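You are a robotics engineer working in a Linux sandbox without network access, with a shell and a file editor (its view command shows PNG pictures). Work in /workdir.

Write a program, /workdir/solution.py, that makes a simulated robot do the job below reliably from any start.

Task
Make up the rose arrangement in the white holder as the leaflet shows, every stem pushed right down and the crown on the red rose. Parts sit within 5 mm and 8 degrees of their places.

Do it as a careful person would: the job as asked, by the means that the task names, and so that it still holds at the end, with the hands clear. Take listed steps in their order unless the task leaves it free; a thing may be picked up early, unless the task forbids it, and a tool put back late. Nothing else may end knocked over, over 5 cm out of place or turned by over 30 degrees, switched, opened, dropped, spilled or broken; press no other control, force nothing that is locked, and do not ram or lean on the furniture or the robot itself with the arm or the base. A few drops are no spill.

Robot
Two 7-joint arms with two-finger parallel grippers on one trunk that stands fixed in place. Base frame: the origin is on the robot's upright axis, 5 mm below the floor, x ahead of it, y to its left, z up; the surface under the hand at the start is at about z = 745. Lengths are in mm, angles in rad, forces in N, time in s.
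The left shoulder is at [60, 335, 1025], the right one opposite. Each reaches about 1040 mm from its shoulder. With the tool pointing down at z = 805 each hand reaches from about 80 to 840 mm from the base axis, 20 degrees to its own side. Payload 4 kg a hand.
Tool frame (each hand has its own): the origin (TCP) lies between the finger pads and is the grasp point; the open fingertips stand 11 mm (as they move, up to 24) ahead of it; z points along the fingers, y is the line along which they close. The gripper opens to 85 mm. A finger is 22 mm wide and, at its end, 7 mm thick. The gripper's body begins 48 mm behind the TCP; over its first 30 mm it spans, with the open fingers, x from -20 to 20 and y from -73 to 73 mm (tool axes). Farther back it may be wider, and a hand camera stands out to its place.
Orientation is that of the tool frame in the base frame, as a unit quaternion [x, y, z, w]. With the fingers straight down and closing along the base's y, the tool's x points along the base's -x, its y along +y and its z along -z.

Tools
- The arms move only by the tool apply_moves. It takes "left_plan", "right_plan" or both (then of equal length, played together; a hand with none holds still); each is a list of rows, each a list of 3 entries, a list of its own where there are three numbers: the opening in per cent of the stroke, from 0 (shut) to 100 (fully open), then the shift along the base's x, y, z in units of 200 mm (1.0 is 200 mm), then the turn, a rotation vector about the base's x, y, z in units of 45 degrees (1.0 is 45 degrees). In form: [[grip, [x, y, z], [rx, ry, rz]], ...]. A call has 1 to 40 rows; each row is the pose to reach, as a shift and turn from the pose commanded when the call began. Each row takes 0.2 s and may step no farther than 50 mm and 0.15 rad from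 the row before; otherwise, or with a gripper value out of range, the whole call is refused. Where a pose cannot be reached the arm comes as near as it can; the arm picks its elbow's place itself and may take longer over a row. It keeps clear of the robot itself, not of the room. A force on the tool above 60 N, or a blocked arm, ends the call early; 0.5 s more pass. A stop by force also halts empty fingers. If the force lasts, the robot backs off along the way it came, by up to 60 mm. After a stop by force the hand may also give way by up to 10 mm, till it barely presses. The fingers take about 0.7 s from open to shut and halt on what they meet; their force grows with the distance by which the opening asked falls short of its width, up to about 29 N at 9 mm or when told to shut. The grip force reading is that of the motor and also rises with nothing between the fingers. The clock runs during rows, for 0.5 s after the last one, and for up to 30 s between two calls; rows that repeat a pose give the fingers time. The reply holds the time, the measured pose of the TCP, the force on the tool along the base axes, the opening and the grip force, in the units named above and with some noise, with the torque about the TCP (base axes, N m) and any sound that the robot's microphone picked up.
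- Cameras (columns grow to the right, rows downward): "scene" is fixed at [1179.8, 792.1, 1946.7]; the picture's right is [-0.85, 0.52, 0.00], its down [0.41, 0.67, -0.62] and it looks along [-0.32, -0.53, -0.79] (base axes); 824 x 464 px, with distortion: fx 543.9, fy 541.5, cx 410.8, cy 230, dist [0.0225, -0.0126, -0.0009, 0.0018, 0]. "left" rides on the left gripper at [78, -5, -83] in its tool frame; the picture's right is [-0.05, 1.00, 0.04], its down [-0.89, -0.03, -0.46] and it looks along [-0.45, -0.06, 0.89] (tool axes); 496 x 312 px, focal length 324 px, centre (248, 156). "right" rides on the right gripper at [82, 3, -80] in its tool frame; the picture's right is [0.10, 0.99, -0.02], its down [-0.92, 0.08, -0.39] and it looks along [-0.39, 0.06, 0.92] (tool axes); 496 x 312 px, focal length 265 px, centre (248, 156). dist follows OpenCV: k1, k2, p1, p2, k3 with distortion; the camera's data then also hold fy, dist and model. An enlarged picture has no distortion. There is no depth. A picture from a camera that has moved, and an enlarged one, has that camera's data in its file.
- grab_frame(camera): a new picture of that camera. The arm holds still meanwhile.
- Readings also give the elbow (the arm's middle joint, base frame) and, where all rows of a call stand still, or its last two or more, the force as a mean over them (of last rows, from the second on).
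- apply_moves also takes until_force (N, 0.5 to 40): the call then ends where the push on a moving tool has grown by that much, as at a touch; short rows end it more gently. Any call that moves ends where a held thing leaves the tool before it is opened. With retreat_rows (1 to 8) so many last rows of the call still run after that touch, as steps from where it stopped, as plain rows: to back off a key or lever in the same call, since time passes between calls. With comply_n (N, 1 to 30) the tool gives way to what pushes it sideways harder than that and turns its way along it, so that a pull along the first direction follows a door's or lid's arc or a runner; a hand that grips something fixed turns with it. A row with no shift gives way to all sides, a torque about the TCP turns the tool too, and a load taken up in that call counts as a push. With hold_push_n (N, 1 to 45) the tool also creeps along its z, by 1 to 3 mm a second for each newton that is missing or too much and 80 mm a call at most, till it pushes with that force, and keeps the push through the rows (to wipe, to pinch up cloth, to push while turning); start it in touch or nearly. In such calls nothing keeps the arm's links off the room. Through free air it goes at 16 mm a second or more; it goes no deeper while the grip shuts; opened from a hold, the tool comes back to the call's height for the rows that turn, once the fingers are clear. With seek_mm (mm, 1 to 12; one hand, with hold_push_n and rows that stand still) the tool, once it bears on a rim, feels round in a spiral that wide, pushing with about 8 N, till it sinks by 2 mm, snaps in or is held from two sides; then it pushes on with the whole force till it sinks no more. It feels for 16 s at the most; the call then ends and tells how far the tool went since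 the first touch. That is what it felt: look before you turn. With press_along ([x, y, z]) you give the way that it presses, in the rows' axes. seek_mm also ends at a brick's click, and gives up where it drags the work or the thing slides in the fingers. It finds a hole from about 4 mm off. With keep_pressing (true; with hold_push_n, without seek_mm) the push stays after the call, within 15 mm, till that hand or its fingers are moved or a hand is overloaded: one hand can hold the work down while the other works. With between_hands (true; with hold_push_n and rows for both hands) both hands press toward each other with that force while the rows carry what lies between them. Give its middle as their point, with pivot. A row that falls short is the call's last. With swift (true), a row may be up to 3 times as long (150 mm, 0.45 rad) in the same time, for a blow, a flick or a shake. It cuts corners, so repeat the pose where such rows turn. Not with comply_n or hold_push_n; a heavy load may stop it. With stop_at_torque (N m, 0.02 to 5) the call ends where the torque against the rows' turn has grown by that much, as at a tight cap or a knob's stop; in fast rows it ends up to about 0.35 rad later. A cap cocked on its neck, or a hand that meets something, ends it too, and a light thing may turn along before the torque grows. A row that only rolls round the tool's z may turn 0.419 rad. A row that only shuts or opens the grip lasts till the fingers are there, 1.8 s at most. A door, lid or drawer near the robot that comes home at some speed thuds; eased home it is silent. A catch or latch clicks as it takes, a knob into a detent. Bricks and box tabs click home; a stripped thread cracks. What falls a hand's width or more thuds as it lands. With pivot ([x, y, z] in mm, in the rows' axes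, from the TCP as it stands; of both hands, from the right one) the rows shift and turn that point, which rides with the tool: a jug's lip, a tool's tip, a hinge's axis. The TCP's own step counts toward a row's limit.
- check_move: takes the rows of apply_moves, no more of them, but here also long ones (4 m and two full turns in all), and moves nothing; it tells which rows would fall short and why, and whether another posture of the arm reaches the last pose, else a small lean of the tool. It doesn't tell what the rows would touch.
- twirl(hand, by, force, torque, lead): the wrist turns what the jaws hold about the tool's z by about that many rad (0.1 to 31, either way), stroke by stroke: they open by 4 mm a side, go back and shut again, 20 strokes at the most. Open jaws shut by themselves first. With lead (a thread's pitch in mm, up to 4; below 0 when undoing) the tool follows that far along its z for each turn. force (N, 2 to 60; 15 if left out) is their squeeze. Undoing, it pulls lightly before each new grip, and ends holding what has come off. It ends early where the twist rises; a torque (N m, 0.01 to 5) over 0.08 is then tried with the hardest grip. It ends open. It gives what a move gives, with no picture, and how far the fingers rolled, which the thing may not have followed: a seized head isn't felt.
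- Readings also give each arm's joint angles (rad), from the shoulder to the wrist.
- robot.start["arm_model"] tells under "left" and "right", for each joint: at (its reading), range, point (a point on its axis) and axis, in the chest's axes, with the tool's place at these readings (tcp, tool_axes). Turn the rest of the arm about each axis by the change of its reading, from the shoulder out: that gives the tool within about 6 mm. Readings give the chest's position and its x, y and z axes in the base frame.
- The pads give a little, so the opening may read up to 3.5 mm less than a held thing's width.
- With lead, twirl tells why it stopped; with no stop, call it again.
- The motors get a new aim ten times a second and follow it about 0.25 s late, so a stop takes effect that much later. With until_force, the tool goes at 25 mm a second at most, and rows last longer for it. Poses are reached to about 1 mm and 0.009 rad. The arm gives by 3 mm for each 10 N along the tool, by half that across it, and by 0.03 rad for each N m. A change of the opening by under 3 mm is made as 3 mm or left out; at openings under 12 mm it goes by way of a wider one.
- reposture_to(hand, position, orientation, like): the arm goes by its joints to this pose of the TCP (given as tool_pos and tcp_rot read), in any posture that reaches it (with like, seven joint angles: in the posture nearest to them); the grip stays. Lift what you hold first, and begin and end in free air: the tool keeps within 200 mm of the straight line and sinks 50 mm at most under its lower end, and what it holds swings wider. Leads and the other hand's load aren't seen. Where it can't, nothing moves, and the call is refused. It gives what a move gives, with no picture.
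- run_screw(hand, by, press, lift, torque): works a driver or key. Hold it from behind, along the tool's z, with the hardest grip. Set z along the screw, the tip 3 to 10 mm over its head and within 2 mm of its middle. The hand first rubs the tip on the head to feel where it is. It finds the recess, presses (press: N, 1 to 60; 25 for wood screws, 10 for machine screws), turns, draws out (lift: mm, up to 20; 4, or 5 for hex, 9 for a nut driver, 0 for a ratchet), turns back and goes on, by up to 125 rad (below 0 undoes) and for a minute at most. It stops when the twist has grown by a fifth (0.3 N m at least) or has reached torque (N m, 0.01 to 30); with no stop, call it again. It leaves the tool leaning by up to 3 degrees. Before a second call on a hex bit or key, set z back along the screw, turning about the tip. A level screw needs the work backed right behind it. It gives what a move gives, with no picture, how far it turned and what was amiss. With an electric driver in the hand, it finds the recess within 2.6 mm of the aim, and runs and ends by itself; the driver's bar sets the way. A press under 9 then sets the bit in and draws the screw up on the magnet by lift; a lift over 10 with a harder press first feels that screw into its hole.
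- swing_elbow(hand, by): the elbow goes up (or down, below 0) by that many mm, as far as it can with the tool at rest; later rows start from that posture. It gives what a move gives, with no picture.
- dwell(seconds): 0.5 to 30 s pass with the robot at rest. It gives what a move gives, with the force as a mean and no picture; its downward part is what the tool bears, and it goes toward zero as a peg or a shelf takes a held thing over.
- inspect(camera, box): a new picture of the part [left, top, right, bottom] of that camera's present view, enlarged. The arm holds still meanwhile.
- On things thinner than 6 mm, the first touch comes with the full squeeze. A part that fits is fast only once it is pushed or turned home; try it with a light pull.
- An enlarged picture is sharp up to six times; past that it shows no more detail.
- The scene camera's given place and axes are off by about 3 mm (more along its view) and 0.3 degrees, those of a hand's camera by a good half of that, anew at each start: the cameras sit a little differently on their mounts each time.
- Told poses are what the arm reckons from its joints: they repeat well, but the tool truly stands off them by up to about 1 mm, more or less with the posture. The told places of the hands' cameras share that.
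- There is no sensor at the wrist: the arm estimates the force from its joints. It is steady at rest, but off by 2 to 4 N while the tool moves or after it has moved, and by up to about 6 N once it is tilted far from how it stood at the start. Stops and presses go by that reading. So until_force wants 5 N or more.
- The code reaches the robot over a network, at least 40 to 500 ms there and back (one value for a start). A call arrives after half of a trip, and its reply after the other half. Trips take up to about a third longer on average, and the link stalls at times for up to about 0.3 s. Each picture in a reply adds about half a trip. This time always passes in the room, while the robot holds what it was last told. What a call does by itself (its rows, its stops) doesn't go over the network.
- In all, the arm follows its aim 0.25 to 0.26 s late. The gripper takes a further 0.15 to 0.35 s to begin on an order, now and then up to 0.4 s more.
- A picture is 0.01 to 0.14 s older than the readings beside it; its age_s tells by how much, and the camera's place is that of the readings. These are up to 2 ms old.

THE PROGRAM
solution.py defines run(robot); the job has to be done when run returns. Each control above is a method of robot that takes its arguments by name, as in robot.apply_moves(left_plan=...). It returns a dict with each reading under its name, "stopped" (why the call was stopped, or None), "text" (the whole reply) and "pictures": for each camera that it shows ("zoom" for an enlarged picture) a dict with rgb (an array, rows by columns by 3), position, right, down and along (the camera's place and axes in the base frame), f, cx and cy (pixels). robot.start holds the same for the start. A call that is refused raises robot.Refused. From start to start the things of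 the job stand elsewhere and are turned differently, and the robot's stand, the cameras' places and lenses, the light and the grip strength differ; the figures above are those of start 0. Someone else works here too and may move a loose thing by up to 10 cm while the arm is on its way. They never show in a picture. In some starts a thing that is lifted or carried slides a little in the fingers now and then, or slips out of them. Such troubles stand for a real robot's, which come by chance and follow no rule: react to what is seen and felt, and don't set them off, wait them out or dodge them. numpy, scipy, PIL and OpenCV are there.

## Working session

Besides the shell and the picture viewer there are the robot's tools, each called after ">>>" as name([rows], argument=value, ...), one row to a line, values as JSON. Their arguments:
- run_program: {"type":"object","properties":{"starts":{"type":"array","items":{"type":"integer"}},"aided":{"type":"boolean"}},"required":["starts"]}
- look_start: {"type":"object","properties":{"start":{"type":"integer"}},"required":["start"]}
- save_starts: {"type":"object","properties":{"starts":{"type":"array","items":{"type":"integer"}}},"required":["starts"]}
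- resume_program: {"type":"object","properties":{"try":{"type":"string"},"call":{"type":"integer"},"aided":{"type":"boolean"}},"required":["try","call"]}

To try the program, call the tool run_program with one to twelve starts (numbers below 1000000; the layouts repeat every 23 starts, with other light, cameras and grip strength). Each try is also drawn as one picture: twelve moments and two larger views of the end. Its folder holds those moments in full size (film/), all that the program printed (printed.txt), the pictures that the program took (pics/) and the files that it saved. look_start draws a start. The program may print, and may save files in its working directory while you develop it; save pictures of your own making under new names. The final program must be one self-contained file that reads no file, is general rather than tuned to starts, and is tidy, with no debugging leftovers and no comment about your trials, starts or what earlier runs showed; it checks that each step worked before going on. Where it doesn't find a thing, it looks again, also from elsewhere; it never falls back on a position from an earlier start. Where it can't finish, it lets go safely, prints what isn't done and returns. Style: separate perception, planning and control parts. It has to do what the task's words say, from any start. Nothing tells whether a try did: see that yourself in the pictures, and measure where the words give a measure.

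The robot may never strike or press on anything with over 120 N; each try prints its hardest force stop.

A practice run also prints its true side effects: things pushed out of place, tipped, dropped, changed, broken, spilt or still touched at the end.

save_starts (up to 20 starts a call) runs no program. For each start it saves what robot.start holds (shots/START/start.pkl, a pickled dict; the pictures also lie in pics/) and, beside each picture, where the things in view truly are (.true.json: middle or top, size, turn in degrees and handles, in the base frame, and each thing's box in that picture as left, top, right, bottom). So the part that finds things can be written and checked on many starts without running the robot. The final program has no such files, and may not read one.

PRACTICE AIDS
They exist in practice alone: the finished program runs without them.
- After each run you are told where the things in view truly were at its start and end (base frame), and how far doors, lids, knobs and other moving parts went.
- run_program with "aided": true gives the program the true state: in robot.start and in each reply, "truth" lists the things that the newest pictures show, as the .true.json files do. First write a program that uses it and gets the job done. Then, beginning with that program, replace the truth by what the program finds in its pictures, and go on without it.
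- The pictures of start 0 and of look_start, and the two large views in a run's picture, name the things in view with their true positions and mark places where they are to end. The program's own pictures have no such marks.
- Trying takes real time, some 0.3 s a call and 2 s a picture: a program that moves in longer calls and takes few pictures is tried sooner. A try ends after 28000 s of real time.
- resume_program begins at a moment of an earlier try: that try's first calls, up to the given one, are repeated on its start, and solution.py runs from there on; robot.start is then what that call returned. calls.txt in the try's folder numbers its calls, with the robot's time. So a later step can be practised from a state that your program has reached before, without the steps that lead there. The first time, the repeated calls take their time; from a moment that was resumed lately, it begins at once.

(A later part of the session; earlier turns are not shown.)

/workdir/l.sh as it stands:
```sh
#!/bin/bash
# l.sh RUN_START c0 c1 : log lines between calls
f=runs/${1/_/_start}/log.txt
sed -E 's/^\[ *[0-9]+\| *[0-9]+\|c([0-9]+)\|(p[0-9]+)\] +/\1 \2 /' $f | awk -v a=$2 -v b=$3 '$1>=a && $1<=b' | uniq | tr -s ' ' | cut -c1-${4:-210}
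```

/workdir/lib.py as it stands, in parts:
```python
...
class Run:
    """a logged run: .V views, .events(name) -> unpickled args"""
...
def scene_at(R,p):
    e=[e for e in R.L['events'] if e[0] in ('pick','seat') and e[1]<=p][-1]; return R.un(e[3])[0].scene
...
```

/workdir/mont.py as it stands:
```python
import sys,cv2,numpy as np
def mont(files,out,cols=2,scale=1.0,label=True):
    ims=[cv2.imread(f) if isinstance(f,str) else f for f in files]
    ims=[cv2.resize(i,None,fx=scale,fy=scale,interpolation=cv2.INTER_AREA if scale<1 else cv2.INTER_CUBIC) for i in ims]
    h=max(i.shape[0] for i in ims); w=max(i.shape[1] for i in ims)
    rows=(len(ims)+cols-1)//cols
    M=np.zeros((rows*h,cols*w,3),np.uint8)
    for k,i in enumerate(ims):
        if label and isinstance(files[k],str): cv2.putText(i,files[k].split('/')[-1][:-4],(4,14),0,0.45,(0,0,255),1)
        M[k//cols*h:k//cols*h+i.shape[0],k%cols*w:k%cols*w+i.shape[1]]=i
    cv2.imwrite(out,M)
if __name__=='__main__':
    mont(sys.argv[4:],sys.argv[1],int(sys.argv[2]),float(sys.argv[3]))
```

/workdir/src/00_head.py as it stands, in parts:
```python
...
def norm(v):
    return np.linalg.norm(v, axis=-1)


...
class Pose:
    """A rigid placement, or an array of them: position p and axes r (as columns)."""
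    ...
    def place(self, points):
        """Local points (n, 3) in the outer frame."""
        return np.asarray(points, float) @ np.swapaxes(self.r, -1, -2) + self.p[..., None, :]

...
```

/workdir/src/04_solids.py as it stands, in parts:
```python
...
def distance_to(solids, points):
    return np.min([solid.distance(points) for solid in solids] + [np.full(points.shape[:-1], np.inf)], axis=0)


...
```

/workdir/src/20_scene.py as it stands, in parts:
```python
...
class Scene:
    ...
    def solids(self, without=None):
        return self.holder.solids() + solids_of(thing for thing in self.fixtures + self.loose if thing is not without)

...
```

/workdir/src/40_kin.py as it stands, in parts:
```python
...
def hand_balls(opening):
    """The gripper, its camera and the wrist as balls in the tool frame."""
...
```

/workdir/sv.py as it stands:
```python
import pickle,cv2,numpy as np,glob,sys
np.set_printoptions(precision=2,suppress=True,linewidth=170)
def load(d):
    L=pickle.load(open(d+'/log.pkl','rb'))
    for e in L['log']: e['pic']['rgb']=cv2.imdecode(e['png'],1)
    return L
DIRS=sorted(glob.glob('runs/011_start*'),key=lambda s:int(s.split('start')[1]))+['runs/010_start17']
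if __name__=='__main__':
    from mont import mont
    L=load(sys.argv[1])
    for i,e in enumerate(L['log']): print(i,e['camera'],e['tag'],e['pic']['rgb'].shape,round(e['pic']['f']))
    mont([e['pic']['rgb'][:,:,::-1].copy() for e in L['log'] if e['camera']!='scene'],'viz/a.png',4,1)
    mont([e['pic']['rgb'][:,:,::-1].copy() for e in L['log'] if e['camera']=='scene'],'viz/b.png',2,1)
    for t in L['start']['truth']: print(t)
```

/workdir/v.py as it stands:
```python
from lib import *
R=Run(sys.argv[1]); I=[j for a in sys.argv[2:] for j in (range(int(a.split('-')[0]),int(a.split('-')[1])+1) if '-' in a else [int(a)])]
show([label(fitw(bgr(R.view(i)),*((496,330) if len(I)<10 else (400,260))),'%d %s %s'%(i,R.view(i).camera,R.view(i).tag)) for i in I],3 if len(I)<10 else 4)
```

```bash
cd /workdir && ./l.sh 029_140 130 300 170 | head -60
```

```text
130 p47 holder False [653.1 286. 844.3] 2.6 ([669.0, 285.0], 134.0)
132 p49 holder False [653.1 286. 844.3] 2.6 ([669.0, 285.0], 134.0)
135 p51 holder False [653.1 286. 844.3] 2.6 ([669.0, 285.0], 134.0)
137 p53 holder False [653.1 286. 844.3] 2.6 ([669.0, 285.0], 134.0)
137 p53 ! Trouble the holder isn't where it was
137 p53 Setback: the holder isn't where it was.
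140 p55 holder False [653.1 286. 844.3] 2.6 ([669.0, 285.0], 134.0)
142 p57 holder False [653.1 286. 844.3] 2.6 ([669.0, 285.0], 134.0)
145 p59 holder False [653.1 286. 844.3] 2.6 ([669.0, 285.0], 134.0)
147 p61 holder False [653.1 286. 844.3] 2.6 ([669.0, 285.0], 134.0)
150 p63 holder False [653.1 286. 844.3] 2.6 ([669.0, 285.0], 134.0)
152 p65 holder False [653.1 286. 844.3] 2.6 ([669.0, 285.0], 134.0)
152 p65 ! Trouble the holder isn't where it was
152 p65 Setback: the holder isn't where it was.
155 p67 holder False [653.1 286. 844.3] 2.6 ([669.0, 285.0], 134.0)
157 p69 holder False [653.1 286. 844.3] 2.6 ([669.0, 285.0], 134.0)
160 p71 holder False [653.1 286. 844.3] 2.6 ([669.0, 285.0], 134.0)
162 p73 holder False [653.1 286. 844.3] 2.6 ([669.0, 285.0], 134.0)
165 p75 holder False [653.1 286. 844.3] 2.6 ([669.0, 285.0], 134.0)
167 p77 holder False [653.1 286. 844.3] 2.6 ([669.0, 285.0], 134.0)
167 p77 ! Trouble the holder isn't where it was
167 p77 Setback: the holder isn't where it was.
170 p79 holder False [653.1 286. 844.3] 2.6 ([669.0, 285.0], 134.0)
172 p81 holder False [653.1 286. 844.3] 2.6 ([669.0, 285.0], 134.0)
175 p83 holder False [653.1 286. 844.3] 2.6 ([669.0, 285.0], 134.0)
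177 p85 holder False [653.1 286. 844.3] 2.6 ([669.0, 285.0], 134.0)
180 p87 holder False [653.1 286. 844.3] 2.6 ([669.0, 285.0], 134.0)
182 p89 holder False [653.1 286. 844.3] 2.6 ([669.0, 285.0], 134.0)
182 p89 ! Trouble the holder isn't where it was
182 p89 Setback: the holder isn't where it was.
185 p91 holder False [653.1 286. 844.3] 2.6 ([669.0, 285.0], 134.0)
187 p93 holder False [653.1 286. 844.3] 2.6 ([669.0, 285.0], 134.0)
190 p95 holder False [653.1 286. 844.3] 2.6 ([669.0, 285.0], 134.0)
192 p97 holder False [653.1 286. 844.3] 2.6 ([669.0, 285.0], 134.0)
195 p99 holder False [653.1 286. 844.3] 2.6 ([669.0, 285.0], 134.0)
197 p101 holder False [653.1 286. 844.3] 2.6 ([669.0, 285.0], 134.0)
197 p101 ! Trouble the holder isn't where it was
197 p101 Setback: the holder isn't where it was.
200 p103 holder False [653.1 286. 844.3] 2.6 ([669.0, 285.0], 134.0)
202 p105 holder False [653.1 286. 844.3] 2.6 ([669.0, 285.0], 134.0)
205 p107 holder False [653.1 286. 844.3] 2.6 ([669.0, 285.0], 134.0)
207 p109 holder False [653.1 286. 844.3] 2.6 ([669.0, 285.0], 134.0)
210 p111 holder False [653.1 286. 844.3] 2.6 ([669.0, 285.0], 134.0)
212 p113 holder False [653.1 286. 844.3] 2.6 ([669.0, 285.0], 134.0)
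212 p113 ! Trouble the holder isn't where it was
212 p113 Setback: the holder isn't where it was.
215 p115 holder False [653.1 286. 844.3] 2.6 ([669.0, 285.0], 134.0)
217 p117 holder False [653.1 286. 844.3] 2.6 ([669.0, 285.0], 134.0)
220 p119 holder False [653.1 286. 844.3] 2.6 ([669.0, 285.0], 134.0)
222 p121 holder False [653.1 286. 844.3] 2.6 ([669.0, 285.0], 134.0)
225 p123 holder False [653.1 286. 844.3] 2.6 ([669.0, 285.0], 134.0)
227 p125 holder False [653.1 286. 844.3] 2.6 ([669.0, 285.0], 134.0)
227 p125 ! Trouble the holder isn't where it was
227 p125 Setback: the holder isn't where it was.
230 p127 holder False [653.1 286. 844.3] 2.6 ([669.0, 285.0], 134.0)
232 p129 holder False [653.1 286. 844.3] 2.6 ([669.0, 285.0], 134.0)
235 p131 holder False [653.1 286. 844.3] 2.6 ([669.0, 285.0], 134.0)
237 p133 holder False [653.1 286. 844.3] 2.6 ([669.0, 285.0], 134.0)
240 p135 holder True [669. 281.6 844.3] 13.9 ([669.0, 285.0], 134.0)
255 p142 stock True 7 lea(984,-8,1012 t0|64/17) blo(556,-69,746 t0|76/71) cre^(603,-56,817 t4|89/72) cre^(580,-119,817 t3|88/73) cre^(564,-1,817 t4|90/69) cre^(538,-58,81
```

```bash
cd /workdir && ./l.sh 029_140 85 129 170 | tail -18; ./l.sh 029_140 255 600 150 | grep -v "holder False\|isn't where it\| seat " | head -50; python3 v.py 029_140 42-47
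```

```text
85 p33 push left 1.5 F [-0.3 0.6 1.1] w 4.4
90 p35 holder True [653.8 286.5 844.3] 2.5 ([653.0, 287.0], 123.0)
90 p35 CHECK frill frill True fri^(652,286,876 t0|101/70) None flaws -1.9 0.9 0.5 ERR [ 1.7 -0.9 0.1] tilt 0.5/0 | seat ERR [ 2.8 -0.5 2. ] tilt 0.0/0
90 p35 PICK left cre(348,35,768 t90|58/44) cost 1.8 lean 45 w56 direct True
95 p36 again cre(350,35,768 t91|69/69) 0.69 moved [ 2. -0.5 -0.2] ERR [ 0.9 -1.6 1.9] tilt 91.1/90
99 p36 shut 43.7
100 p36 seat (5, 0.0)
104 p38 held 2 False 1.8/1.0 tip moved [-0.3 -1.2 1.5] swung 1.7 ERR [-1.4 -3.1 1.3] tilt 1.6/2
107 p39 held 3 True 0.8/0.4 tip moved [-1. -1.2 5.4] swung 2.0 ERR [-0.3 0.3 -1. ] tilt 1.9/2
109 p39 seat (3, 0.0)
114 p41 holder True [653.1 286. 844.3] 2.6 ([653.0, 287.0], 123.0)
118 p41 STOP stopped in row 17 (left hand): the force on the tool changed by as much as was asked; the commanded pose now lies on the row's line, as far along as the tool
119 p41 shut 45.1
119 p41 push left 24.2 F [ 1.6 -1.5 -0.4] w 45.1
125 p43 holder False [653.1 286. 844.3] 2.6 ([669.0, 285.0], 134.0)
127 p45 holder False [653.1 286. 844.3] 2.6 ([669.0, 285.0], 134.0)
255 p142 stock True 7 lea(984,-8,1012 t0|64/17) blo(556,-69,746 t0|76/71) cre^(603,-56,817 t4|89/72) cre^(580,-119,817 t3|88/73) cre^(564,-1,817 t4|90
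258 p144 holder True [669.5 284.2 844.3] 13.9 ([669.0, 285.0], 134.0)
258 p144 CHECK cream rose 3 False ERR [ 1.4 -2.3 2.4] tilt 0.0/4
261 p146 holder True [669.8 285.4 844.3] 14.0 ([669.0, 285.0], 134.0)
261 p146 PICK left cre(486,164,768 t90|63/54) cost 4.7 lean 75 w56 direct True
267 p147 again cre(485,164,766 t92|64/64) 0.65 moved [-0.7 -0.3 -1.5] ERR [ 1.5 -1. 0.6] tilt 92.5/90
271 p147 shut 43.3
278 p149 held 2 True 1.0/0.4 tip moved [ 1.2 -0.5 4.1] swung 2.6 ERR [ 0.7 -0.3 0.1] tilt 2.5/3
291 p153 holder True [669. 284.1 844.3] 13.8 ([669.0, 285.0], 134.0)
293 p155 held 2 False 6.7/6.2 tip moved [ 0.6 0.1 -1.6] swung 1.4 ERR [ 1.3 -1.1 -0.2] tilt 1.2/1
296 p156 held 3 True 0.7/0.4 tip moved [-0.1 0.2 -0.9] swung 0.1 ERR [ 1.4 -0.9 0.2] tilt 0.3/1
309 p158 STOP stopped in row 5 (left hand): the force on the tool changed by as much as was asked; the commanded pose now lies on the row's line, as f
310 p158 shut 43.3
310 p158 push left 15.7 F [ 0.7 1.8 -0.5] w 43.3
318 p160 holder True [668.7 284.1 844.3] 14.0
320 p162 held 2 False 6.8/6.3 tip moved [ 1. -0.5 -1.4] swung 1.4 
323 p163 held 3 True 0.7/0.4 tip moved [ 0.2 -0.2 0.1] swung 0.1 
336 p165 stop stopped in row 7 (left hand): the force on the tool changed by as much as was asked; the commanded pose now lies on the row's line, as f
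337 p165 shut 43.3
337 p165 push left 18.5 F [-0.1 1. 0.2] w 43.3
345 p167 holder True [668.9 283.9 844.3] 14.0
347 p169 held 2 False 6.8/6.2 tip moved [ 0.4 -0.3 -1.2] swung 1.1 
350 p170 held 3 True 0.7/0.4 tip moved [-0.3 -0.1 -0.1] swung 0.1 
363 p172 stop stopped in row 8 (left hand): the force on the tool changed by as much as was asked; the commanded pose now lies on the row's line, as f
364 p172 shut 43.3
364 p172 push left 18.1 F [0.3 0.7 0.5] w 43.3
365 p172 LAY [754.1 103.8 781. ]
372 p172 push left 0.5 F [-1.3 0.2 -0.8] w 42.0
393 p179 stock True 7 lea(984,-8,1012 t0|64/17) blo(556,-69,746 t0|76/71) cre^(563,-1,817 t4|85/81) cre^(603,-55,817 t4|85/81) cre^(580,-119,817 t2|85
393 p179 PICK left cre(758,105,766 t90|61/60) cost 1.1 lean 34 w56 direct True
399 p180 again cre(758,105,766 t90|72/72) 0.72 moved [-0.3 -0.1 0. ] 
403 p180 shut 42.8
409 p182 held 2 True 0.9/0.4 tip moved [-1.1 0.3 2.6] swung 1.2 
422 p186 holder True [669.3 284.3 844.3] 14.1
424 p188 held 2 True 0.9/0.4 tip moved [-0.1 -0. -0.2] swung 0.2 
426 p189 held 3 True 0.6/0.4 tip moved [-0.4 -0. -0. ] swung 0.2 
439 p191 push left 0.8 F [-0.9 0.7 0.2] w 42.8
446 p193 holder True [669.6 284.2 844.3] 14.0
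446 p193 PICK left cre^(563,-1,817 t4|85/81) cost 0.1 lean 15 w56 direct True
451 p194 again cre^(563,-1,817 t4|86/82) 0.83 moved [-0.3 -0.1 -0.1] 
454 p194 push left 1.9 F [ 0.6 0.3 -0.1] w 57.1
455 p194 shut 43.3
461 p196 held 2 True 0.9/0.5 tip moved [2.1 1.6 0.1] swung 1.2 
463 p196 ! NoWay the left arm fell short on its way
468 p198 holder True [669.1 284. 844.3] 14.5
470 p200 held 2 True 1.2/0.9 tip moved [ 2. -0. -1.7] swung 1.3 
472 p201 held 3 True 0.8/0.5 tip moved [ 1.2 -0. -1. ] swung 1.4 
484 p203 push left 1.6 F [0. 1.6 3.1] w 42.0
506 p217 holder True [669.8 284.4 844.3] 14.3
521 p224 stock True 7 lea(984,-8,1012 t0|64/17) blo(556,-69,746 t0|76/71) red^(509,-126,841 t2|72/71) cre^(580,-119,817 t2|73/61) cre^(603,-56,816 t4|
```

View /workdir/viz/a.png

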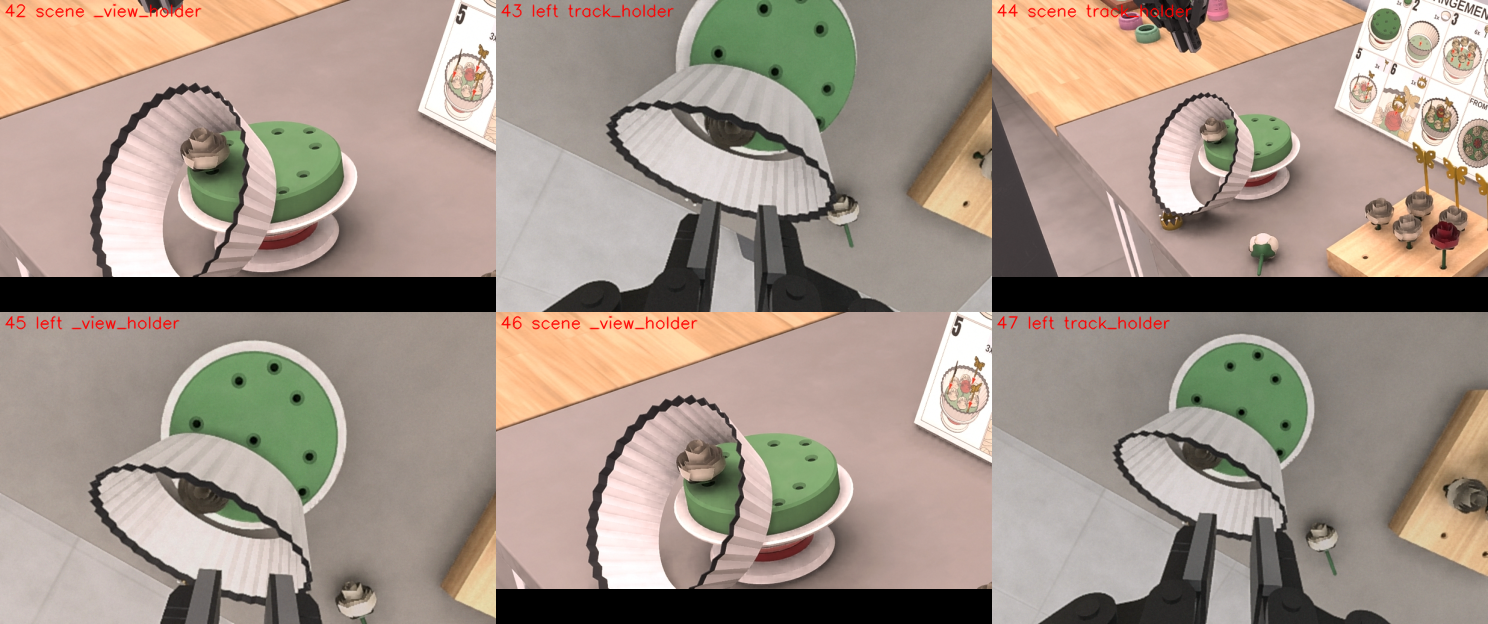

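```bash
cd /workdir && cat > tc.py <<'EOF'
"""tc.py RUN c0 c1 hand names..: truth per call"""
from lib import *
R=Run(sys.argv[1]); a,b=int(sys.argv[2]),int(sys.argv[3]); h=sys.argv[4]
for c in R.L['calls']:
    if a<=c['c']<=b and h+'_tool_pos' in c['rd'] and c['n'] in('apply_moves','reposture_to'):
        rd=c['rd']; p=np.array(rd[h+'_tool_pos']); M=Rotation.from_quat(rd[h+'_tcp_rot']).as_matrix(); o=[]
        for n in sys.argv[5:]:
            T=[t for t in c['truth'] or [] if n in t['name']]
            if T: t=min(T,key=lambda t:norm(t['centre']-p)); o.append('%s%s t%d'%(n[:2],np.array(t['centre']).astype(int),t['tilt']))
        print(c['c'],'/'.join(c['by'][:2]),p,'z',M[:,2].round(2),'x',M[:,0].round(2),'w',rd[h+'_width'],'F',rd[h+'_ft_force'],*o)
EOF
python3 tc.py 029_140 109 124 left holder frill cream; python3 - <<'EOF'
from lib import *
R=Run('029_140'); S=scene_at(R,41)
for c in R.L['calls']:
    if c['c'] in (118,120,121):
        rd=c['rd']; P=Pose(np.array(rd['left_tool_pos'])+R.M['left'].drift,Rotation.from_quat(rd['left_tcp_rot']).as_matrix()); B=hand_balls(rd['left_width'])
        g=distance_to(S.seated['frill'].solids(),P.place(B[:,:3]))-B[:,3]; k=np.argsort(g)[:3]; print(c['c'],g[k].round(1),B[k].round(0).tolist())
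EOF
ls runs/029_start140/pics | sed -n '100,104p'; ls runs/029_start140/pics | wc -l
```

```text
109 _swing/travel [ 605.9  201.9 1047. ] z [ 0.34  0.62 -0.71] x [-0.33 -0.62 -0.71] w 43.7 F [0.4, 2.0, -0.7] ho[653 287 794] t0 fr[651 287 847] t0 cr[ 611  211 1016] t2
110 _swing/travel [619.5 323.5 950.7] z [ 0.51  0.46 -0.73] x [-0.56 -0.47 -0.68] w 43.7 F [-0.4, 2.2, -0.6] ho[653 287 794] t0 fr[651 287 847] t0 cr[626 330 920] t1
112 push/travel [618.8 323.4 937.5] z [ 0.51  0.46 -0.72] x [-0.55 -0.47 -0.69] w 43.7 F [0.2, 2.2, -0.2] ho[653 287 794] t0 fr[651 287 847] t0 cr[625 330 907] t0
115 line/_insert [618.5 322.8 928.6] z [ 0.51  0.47 -0.72] x [-0.55 -0.47 -0.69] w 43.7 F [1.0, 2.2, 0.3] ho[653 287 794] t0 fr[651 287 847] t0 cr[625 330 897] t0
116 line/_insert [618.4 323.8 925.4] z [ 0.5   0.46 -0.73] x [-0.55 -0.48 -0.68] w 43.7 F [1.0, 1.7, -0.1] ho[653 287 794] t0 fr[651 287 847] t0 cr[625 330 894] t1
118 push/_insert [619.4 320.9 900.2] z [ 0.52  0.46 -0.72] x [-0.55 -0.47 -0.69] w 45.1 F [1.0, -0.4, 0.4] ho[669 285 794] t0 fr[593 344 863] t13 cr[631 327 866] t9
119 grip/push [619.5 321.  900.3] z [ 0.51  0.46 -0.73] x [-0.55 -0.47 -0.69] w 45.1 F [1.6, -1.5, -0.4] ho[669 285 794] t0 fr[593 344 863] t14 cr[631 327 867] t9
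120 grip/let_go [618.2 322.6 900.3] z [ 0.51  0.46 -0.72] x [-0.55 -0.47 -0.69] w 50.0 F [0.3, 1.3, -0.7] ho[669 285 794] t0 fr[595 343 863] t14 cr[630 327 864] t9
121 line/let_go [587.3 295.3 944. ] z [ 0.51  0.46 -0.72] x [-0.55 -0.47 -0.69] w 50.0 F [0.3, 1.2, -0.7] ho[669 285 794] t0 fr[595 324 836] t47 cr[632 324 844] t4
122 grip/aim [587.5 295.6 942.8] z [ 0.51  0.46 -0.72] x [-0.55 -0.47 -0.69] w 14.1 F [0.7, 1.4, -0.9] ho[669 285 794] t0 fr[595 324 834] t49 cr[632 324 844] t4
123 _swing/travel [ 626.5  338.6 1042.5] z [ 0.07 -0.14 -0.99] x [ 1.   -0.04  0.08] w 14.1 F [-1.2, 1.7, 0.5] ho[669 285 794] t0 fr[595 324 834] t49 cr[632 324 844] t4
118 [18.6 20.6 22. ] [[82.0, 0.0, -97.0, 27.0], [8.0, 26.0, 18.0, 4.0], [0.0, 26.0, 18.0, 4.0]]
120 [16.5 18.  18.3] [[8.0, 29.0, 18.0, 4.0], [0.0, 29.0, 18.0, 4.0], [8.0, 29.0, 11.0, 4.0]]
121 [43.7 47.6 49.3] [[8.0, 29.0, 18.0, 4.0], [8.0, 29.0, 11.0, 4.0], [0.0, 29.0, 18.0, 4.0]]
162_zoom.png
164_zoom.json
164_zoom.png
165_left.json
165_left.png
514
```

```bash
cd /workdir && cp -r src src_bak7 && wc -l src/*.py && ls runs | tail -15 && cat mk.sh
```

```text
   142 src/00_head.py
    78 src/04_solids.py
   113 src/10_view.py
    63 src/12_fit.py
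   110 src/14_holder.py
   245 src/16_kinds.py
   259 src/18_find.py
   213 src/20_scene.py
   125 src/40_kin.py
    73 src/44_route.py
    77 src/46_viewpoints.py
   318 src/48_grasps.py
   118 src/60_arm.py
    30 src/62_cameras.py
   162 src/64_lookout.py
   250 src/65_handling.py
    92 src/66_florist.py
  2468 total
028_start126
028_start127
028_start128
029_start129
029_start130
029_start131
029_start132
029_start133
029_start134
029_start135
029_start136
029_start137
029_start138
029_start139
029_start140
#!/bin/bash
cd /workdir; if [ "$1" = final ]; then cat src/*.py > solution.py; else cat src/*.py exp/rec.py $1 > solution.py; fi; python3 -c "import solution" && wc -l solution.py
```

```bash
cd /workdir && cat src/66_florist.py
```

```text
# ---------------------------------------------------------------- Control: the job

class Florist:
    """Fills the places of the arrangement in the leaflet's order, and checks each before it goes on."""

    STEPS, PATIENCE, CORRECTIONS = 200, 25, 9  # the most steps, setbacks, and corrections of one part

    def __init__(self, lookout):
        self.lookout, self.scene, self.handler = lookout, lookout.scene, Handler(lookout)
        self.corrections, self.reviewed = Counter(), False

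    def arrange(self):
        """Works till all is seated. After a setback it frees its hand and takes stock anew."""
        scene, steps = self.scene, iter(range(self.STEPS))
        for setbacks in range(self.PATIENCE):
            try:
                if setbacks:
                    self._recover()
                for _ in steps:
                    if scene.unchecked:
                        self._check(scene.unchecked[0])
                    elif scene.next_kind() in (scene.crown, None) and not self.reviewed:
                        self.reviewed = True
                        self.lookout.review(self.handler.arm.hand)
                    elif scene.next_kind():
                        self._transfer(scene.next_kind())
                return
            except Trouble as trouble:
                print(f"Setback: {trouble}.")
        self._free_hand()

    def _transfer(self, kind):
        """Takes a part of that kind and seats it, or puts it where it can be taken better."""
        scene = self.scene
        if not scene.spares(kind):
            raise Trouble(f"no {kind.name} is to be seen")
        self.reviewed = False
        pick = self.handler.take(scene.spares(kind))
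        if pick and not (pick.direct and self.handler.seat()):
            self.handler.put_aside()
            self.lookout.survey(self.handler.arm.pose.p)

    def _check(self, place):
        """Looks whether a part sits well in its place, and corrects it if it doesn't."""
        scene, kind = self.scene, self.scene.seated[place].kind
        if not self.lookout.examine(self.handler.arm.hand, kind, place):
            scene.unseat(place)
            raise Trouble(f"the {kind.name} isn't seen in its place")
        if scene.flaw(place) and self.corrections[place] < self.CORRECTIONS:
            self.corrections[place] += 1
            self.reviewed = False
            if isinstance(kind, Rose):
                self.handler.press(place)
            elif kind is scene.butterfly and (self.corrections[place] % 3 or "crown" in scene.seated):
                self.handler.straighten(place)
            else:
                scene.admit([scene.unseat(place)])

    def _free_hand(self):
        if self.handler.arm.load:
            with suppress(Trouble):
                self.handler.put_aside()
        if self.handler.arm.load:
            self.handler.set_down()

    def _recover(self):
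        """Finds the holder and the loose parts anew. A part that is nowhere about may have dropped into its place."""
        scene, lookout, arm = self.scene, self.lookout, self.handler.arm
        self._free_hand()
        focus, kind = arm.pose.p, scene.next_kind()
        lookout.track_holder(arm.hand)
        if kind:
            lookout.survey(focus)
            for place in scene.open_places(kind):
                if scene.lacking(kind) and lookout.examine(arm.hand, kind, place, looks=1):
                    scene.forget(scene.seated[place])


def run(robot):
    lookout = Lookout(robot)
    try:
        lookout.find_holder()
        Florist(lookout).arrange()
    except Trouble as trouble:
        print(f"Stopped: {trouble}.")
    for hand in HANDS:
        with suppress(Trouble):
            lookout.park(hand)
    shortfalls = lookout.scene.shortfalls() if lookout.scene else ["everything"]
    print(f"Not done: {'; '.join(shortfalls)}." if shortfalls else "The arrangement is complete.")
```

```bash
cd /workdir && cat src/65_handling.py
```

```text
# ---------------------------------------------------------------- Control: handling a part

class Handler:
    """Takes, seats, corrects and puts aside single parts. Its arm is the one that worked last."""

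    def __init__(self, lookout):
        self.lookout, self.scene, self.cameras = lookout, lookout.scene, lookout.cameras
        self.planner = Planner(self.scene, {hand: arm.kinematics for hand, arm in lookout.arms.items()})
        self.arm, self.doubted = lookout.arms[lookout.nearer(self.scene.foot)], []

    hand_costs = property(lambda self: {hand: 0.7 * (hand != self.arm.hand) for hand in HANDS})

    @contextmanager
    def _trying(self, hand, tool):
        """Marks a tool pose as one to shun if the work at it goes wrong; goes on if it was only out of reach."""
        self.arm, failed = self.lookout.arms[hand], self.planner.failed[hand]
        try:
            yield self.arm
        except Trouble as trouble:
            failed.append(tool)
            if not isinstance(trouble, NoWay) or len(failed) % 6 == 0:
                raise

    def _close_up(self, camera, kind, pose):
        return self.cameras.close_up(camera, pose.place([(0, 0, 0), (0, 0, kind.middle)]), kind.radius + 25)

    def _confirm(self, thing):
        """Looks once more at a part and tells whether it is there. An unseen one is given up, unless it had been found anew."""
        views = []
        for camera in (self.arm.hand, "scene"):
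            views.append(self._close_up(camera, thing.kind, thing.pose))
            found, clarity = find_again(thing, views)
            if clarity > 0.3 and len(thing.views + views) > 1:
                thing.pose = found.pose
                return True
        if not any(norm(thing.middle - place) < 6 for place in self.doubted):
            self.doubted.append(thing.middle)
            self.scene.forget(thing)
            raise Trouble(f"the {thing.kind.name} isn't seen where it was")
        return False

    def _reach_for(self, pick):
        """Brings the open fingers to a part; tells whether it was seen there on the way."""
        arm, thing, tool = self.arm, pick.thing, pick.tool
        self.lookout.park(other(arm.hand))
        arm.grip(pick.grip.opening)
        self.lookout.travel(arm.hand, tool.shifted(-APPROACH * tool.z), pick.posture)
        planned, seen = thing.pose, self._confirm(thing)
        height = np.clip(planned.local(tool.point(0, 0, 10))[2], 0, thing.kind.length)
        shift = thing.pose.point(0, 0, height) - planned.point(0, 0, height)
        if norm(shift) > 5 or thing.kind is self.scene.butterfly and abs(planned.y @ thing.pose.y) < 0.97:
            raise NoWay(f"the {thing.kind.name} lies a little otherwise")
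        tool = tool.shifted(across(shift, UP))
        arm.line(tool.shifted(-0.7 * APPROACH * tool.z))
        short = arm.push(tool, 4, 8)
        self.scene.forget(thing)
        if short > 4:
            arm.let_go(pick.grip.opening)
            raise Trouble(f"the fingers didn't get to the {thing.kind.name}")
        if pick.grip.feel:
            arm.push(tool.shifted(pick.grip.feel * tool.z), 0.8, 5)
        return seen

    def _grasp(self, pick):
        arm, thing, grip = self.arm, pick.thing, pick.grip
        seen = self._reach_for(pick)
        arm.grip(0)
        if not 0.3 * grip.width < arm.width < grip.width + 5:
            arm.let_go(grip.opening)
            if not seen:
                self.scene.phantoms.append(thing)
            raise Trouble(f"the grasp on the {thing.kind.name} failed")
        arm.load = Load(thing.kind, grip, thing.pose.inverse() @ arm.pose)

    def take(self, things):
        """Takes and lifts one of the things, or else shoves one into the open. Gives the pick if the hand holds a part."""
        pick = self.planner.pick(things, self.hand_costs)
        if pick is None:
            return self._shove(things)
        with self._trying(pick.hand, pick.tool) as arm:
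            self._grasp(pick)
            if pick.thing.stands:
                arm.line(righted(arm.part) @ arm.load.hold, 2)
            arm.line(arm.pose.shifted(pick.rise), 8)
            return pick

    def _shove(self, things):
        pick = self.planner.shove(things, self.hand_costs)
        if pick is None:
            for thing in things:
                self.scene.forget(thing)
            raise Trouble(f"there is no way to take a {things[0].kind.name}")
        with self._trying(pick.hand, pick.tool) as arm:
            if not self._reach_for(pick):
                self.scene.phantoms.append(pick.thing)
            arm.push(arm.pose.shifted(pick.rise), 4, 8)
            arm.line(arm.pose.shifted(-3 * unit(pick.rise)))
            arm.let_go(pick.grip.opening)
            self.lookout.survey(pick.thing.middle + pick.rise)

    def _held_views(self):
        return [self._close_up(camera, self.arm.load.kind, self.arm.part) for camera in (self.arm.hand, "scene")]

    def _find_held(self, views):
        arm = self.arm
        return find_held(views, arm.load.kind, arm.pose.shifted((fingertip_reach(arm.width) - 10) * arm.pose.z), arm.part)

    def _measure(self, put, thorough):
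        """Finds how the part sits in the hand, with the other hand's camera too if two pictures leave a doubt."""
        arm, load, helper = self.arm, self.arm.load, other(self.arm.hand)
        mount = self.cameras.mounts[arm.hand]
        self.lookout.travel(arm.hand, *self.planner.station(arm.hand, arm.pose, put, load, arm.balls, mount, self.cameras.eye))
        if thorough:
            self.lookout.track_holder(helper)
        views = self._held_views()
        pose, sure = self._find_held(views)
        clearest = views[support(load.kind.match, views, pose[None]).argmax()]
        for look in range(2):
            if sure and look >= thorough:
                break
            target = pose.point(0, 0, 0.3 * load.kind.length)
            blockers = self.scene.solids() + [solid for solid in arm.kinematics.solids(arm.joints, 5) if solid.distance(target) > 10]
            if self.lookout.aim(helper, target, *side_views(target, clearest.pose.p, blockers, self.scene.solids())):
                clearest = self._close_up(helper, load.kind, arm.part)
                views.append(clearest)
                pose, sure = self._find_held(views)
        self.lookout.park(helper)
        load.hold = pose.inverse() @ arm.pose

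    def _slide(self):
        """Finds how far the held part has slid since it was measured."""
        arm = self.arm
        pose, sure = self._find_held(self._held_views())
        slide = sure * (pose.p - arm.part.p)
        arm.load.hold = arm.part.shifted(slide).inverse() @ arm.pose
        return slide

    def seat(self, in_block=False):
        """Puts the held part into a place of the arrangement, or into the block; tells whether it could."""
        def plan():
            return self.planner.seat(self.arm.hand, self.arm.joints, self.arm.load, in_block)

        for attempt in range(4):
            put = plan()
            if put is None:
                break
            with self._trying(self.arm.hand, put.tool):
                if put.place == "crown":
                    self.lookout.examine(self.arm.hand, self.scene.red, Holder.CENTRE[0])
                self._measure(put, attempt > 0)
                put = plan()
                if put and self._insert(put, attempt > 0):
                    return True
        return False

    def _insert(self, put, holder_is_sure):
        """Lowers the part into its place and lets go; tells whether it went in."""
        arm, scene, place = self.arm, self.scene, put.place
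        mouth, tool_in_seat = scene.mouth(place), scene.seat(place).inverse() @ put.tool.shifted(-put.short * UP)
        hover = put.tool.shifted(mouth + (18 - put.short) * UP)
        self.lookout.travel(arm.hand, hover, put.posture)
        misses, slack, short = [0 * UP], 0.65 * mouth[2], put.short or -2.5
        if isinstance(place, tuple):
            misses += list(2.3 * heading(circle(6)))
        elif not scene.track_holder([self.cameras.whole(arm.hand), self.cameras.close_up("scene", scene.holder.top, 150)]):
            misses *= holder_is_sure
        home = scene.seat(place) @ tool_in_seat
        if norm(across(home.p + mouth - hover.p, UP)) > 6:
            return False
        if place == "crown":
            home, slack, short = home.shifted(-self._slide()), 4.5, 3
        for miss in misses:
            for height in (8, 6):
                arm.line(home.shifted(mouth + miss + height * UP), 5)
            arm.push(home.shifted(across(mouth, UP) + miss + short * UP), 2, 7)
            if arm.pose.p[2] - home.p[2] < slack:
                self._release(place, home)
                return True
            arm.line(arm.pose.shifted(10 * UP), 5)
        return False

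    def _release(self, place, home):
        """Lets go of a part that is in its place. A butterfly settles between barely open fingers, so that it doesn't tip."""
        arm, load = self.arm, self.arm.load
        if place == "crown":
            for shift in crown_shifts(self.scene.mouth(place), home):
                arm.line(home.shifted(shift + 3 * UP), 0.8)
            arm.push(home.shifted(shift + DROP * UP), 0.7, 7)
        self.scene.book(Thing(load.kind, home @ load.hold.inverse()), place)
        if load.kind is self.scene.butterfly:
            arm.grip(load.grip.width + 3.5)
        arm.let_go(load.grip.release)

    def straighten(self, place):
        """Stands a part upright without drawing it out of its hole."""
        pick = self.planner.pick([self.scene.seated[place]], self.hand_costs)
        if pick:
            with self._trying(pick.hand, pick.tool) as arm:
                self._grasp(pick)
                home = self.scene.seat(place) @ arm.load.hold
                arm.push(home.shifted(DROP * UP), 1, 7)
                self._release(place, home)

    def press(self, place):
        """Pushes a stem right down with the shut fingertips."""
        thing = self.scene.seated[place]
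        spot, stroke = thing.pose.point(0, 0, thing.kind.length + 8), self.scene.offset(place, 0)[2] + 11
        for hand in (self.arm.hand, other(self.arm.hand)):
            put = self.planner.poke(hand, self.lookout.arms[hand].joints, spot)
            if put:
                self.scene.forget(thing)
                with self._trying(hand, put.tool) as arm:
                    self.lookout.park(other(hand))
                    arm.grip(0)
                    over = put.tool.shifted(-0.6 * APPROACH * put.tool.z)
                    self.lookout.travel(hand, over, put.posture)
                    if arm.push(put.tool, 4, 8) < 3:
                        arm.push(put.tool.shifted(-stroke * UP), 0.7, 10)
                    arm.line(put.tool, 4)
                    arm.line(over, 4)
                    return

    def put_aside(self):
        """Frees the hand: stands a butterfly in the block, or lays a part on the table."""
        load = self.arm.load
        if load.kind is self.scene.butterfly and self.seat(in_block=True):
            return
        for _ in range(4):
            put = self.planner.lay_down(self.arm.hand, self.arm.joints, load)
            if put:
                with self._trying(self.arm.hand, put.tool) as arm:
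                    self.lookout.travel(arm.hand, put.tool.shifted(25 * UP), put.posture)
                    arm.push(put.tool.shifted(-3 * UP), 2, 6)
                    arm.let_go(load.grip.opening)
                    return
        raise Trouble(f"there is no place to lay the {load.kind.name} down")

    def set_down(self):
        """Lowers the held part, as it is, on to the nearest free spot of the table."""
        arm, scene, load = self.arm, self.scene, self.arm.load
        spots = grid_around(scene.foot, scene.EXTENT, 30)
        shifts = spots - arm.part.point(0, 0, load.kind.length / 2)
        merit = np.minimum(scene.room(spots), 150) + np.minimum(scene.over_table(spots), 60) - 0.1 * norm(shifts)
        gap = clearance(arm.pose, arm.balls, [], scene.table, np.inf)
        low = arm.pose.shifted(across(shifts[merit.argmax()], UP) - gap * UP)
        self.lookout.travel(arm.hand, low.shifted(40 * UP), arm.joints)
        arm.push(low, 2, 6)
        arm.let_go(load.grip.opening)
```

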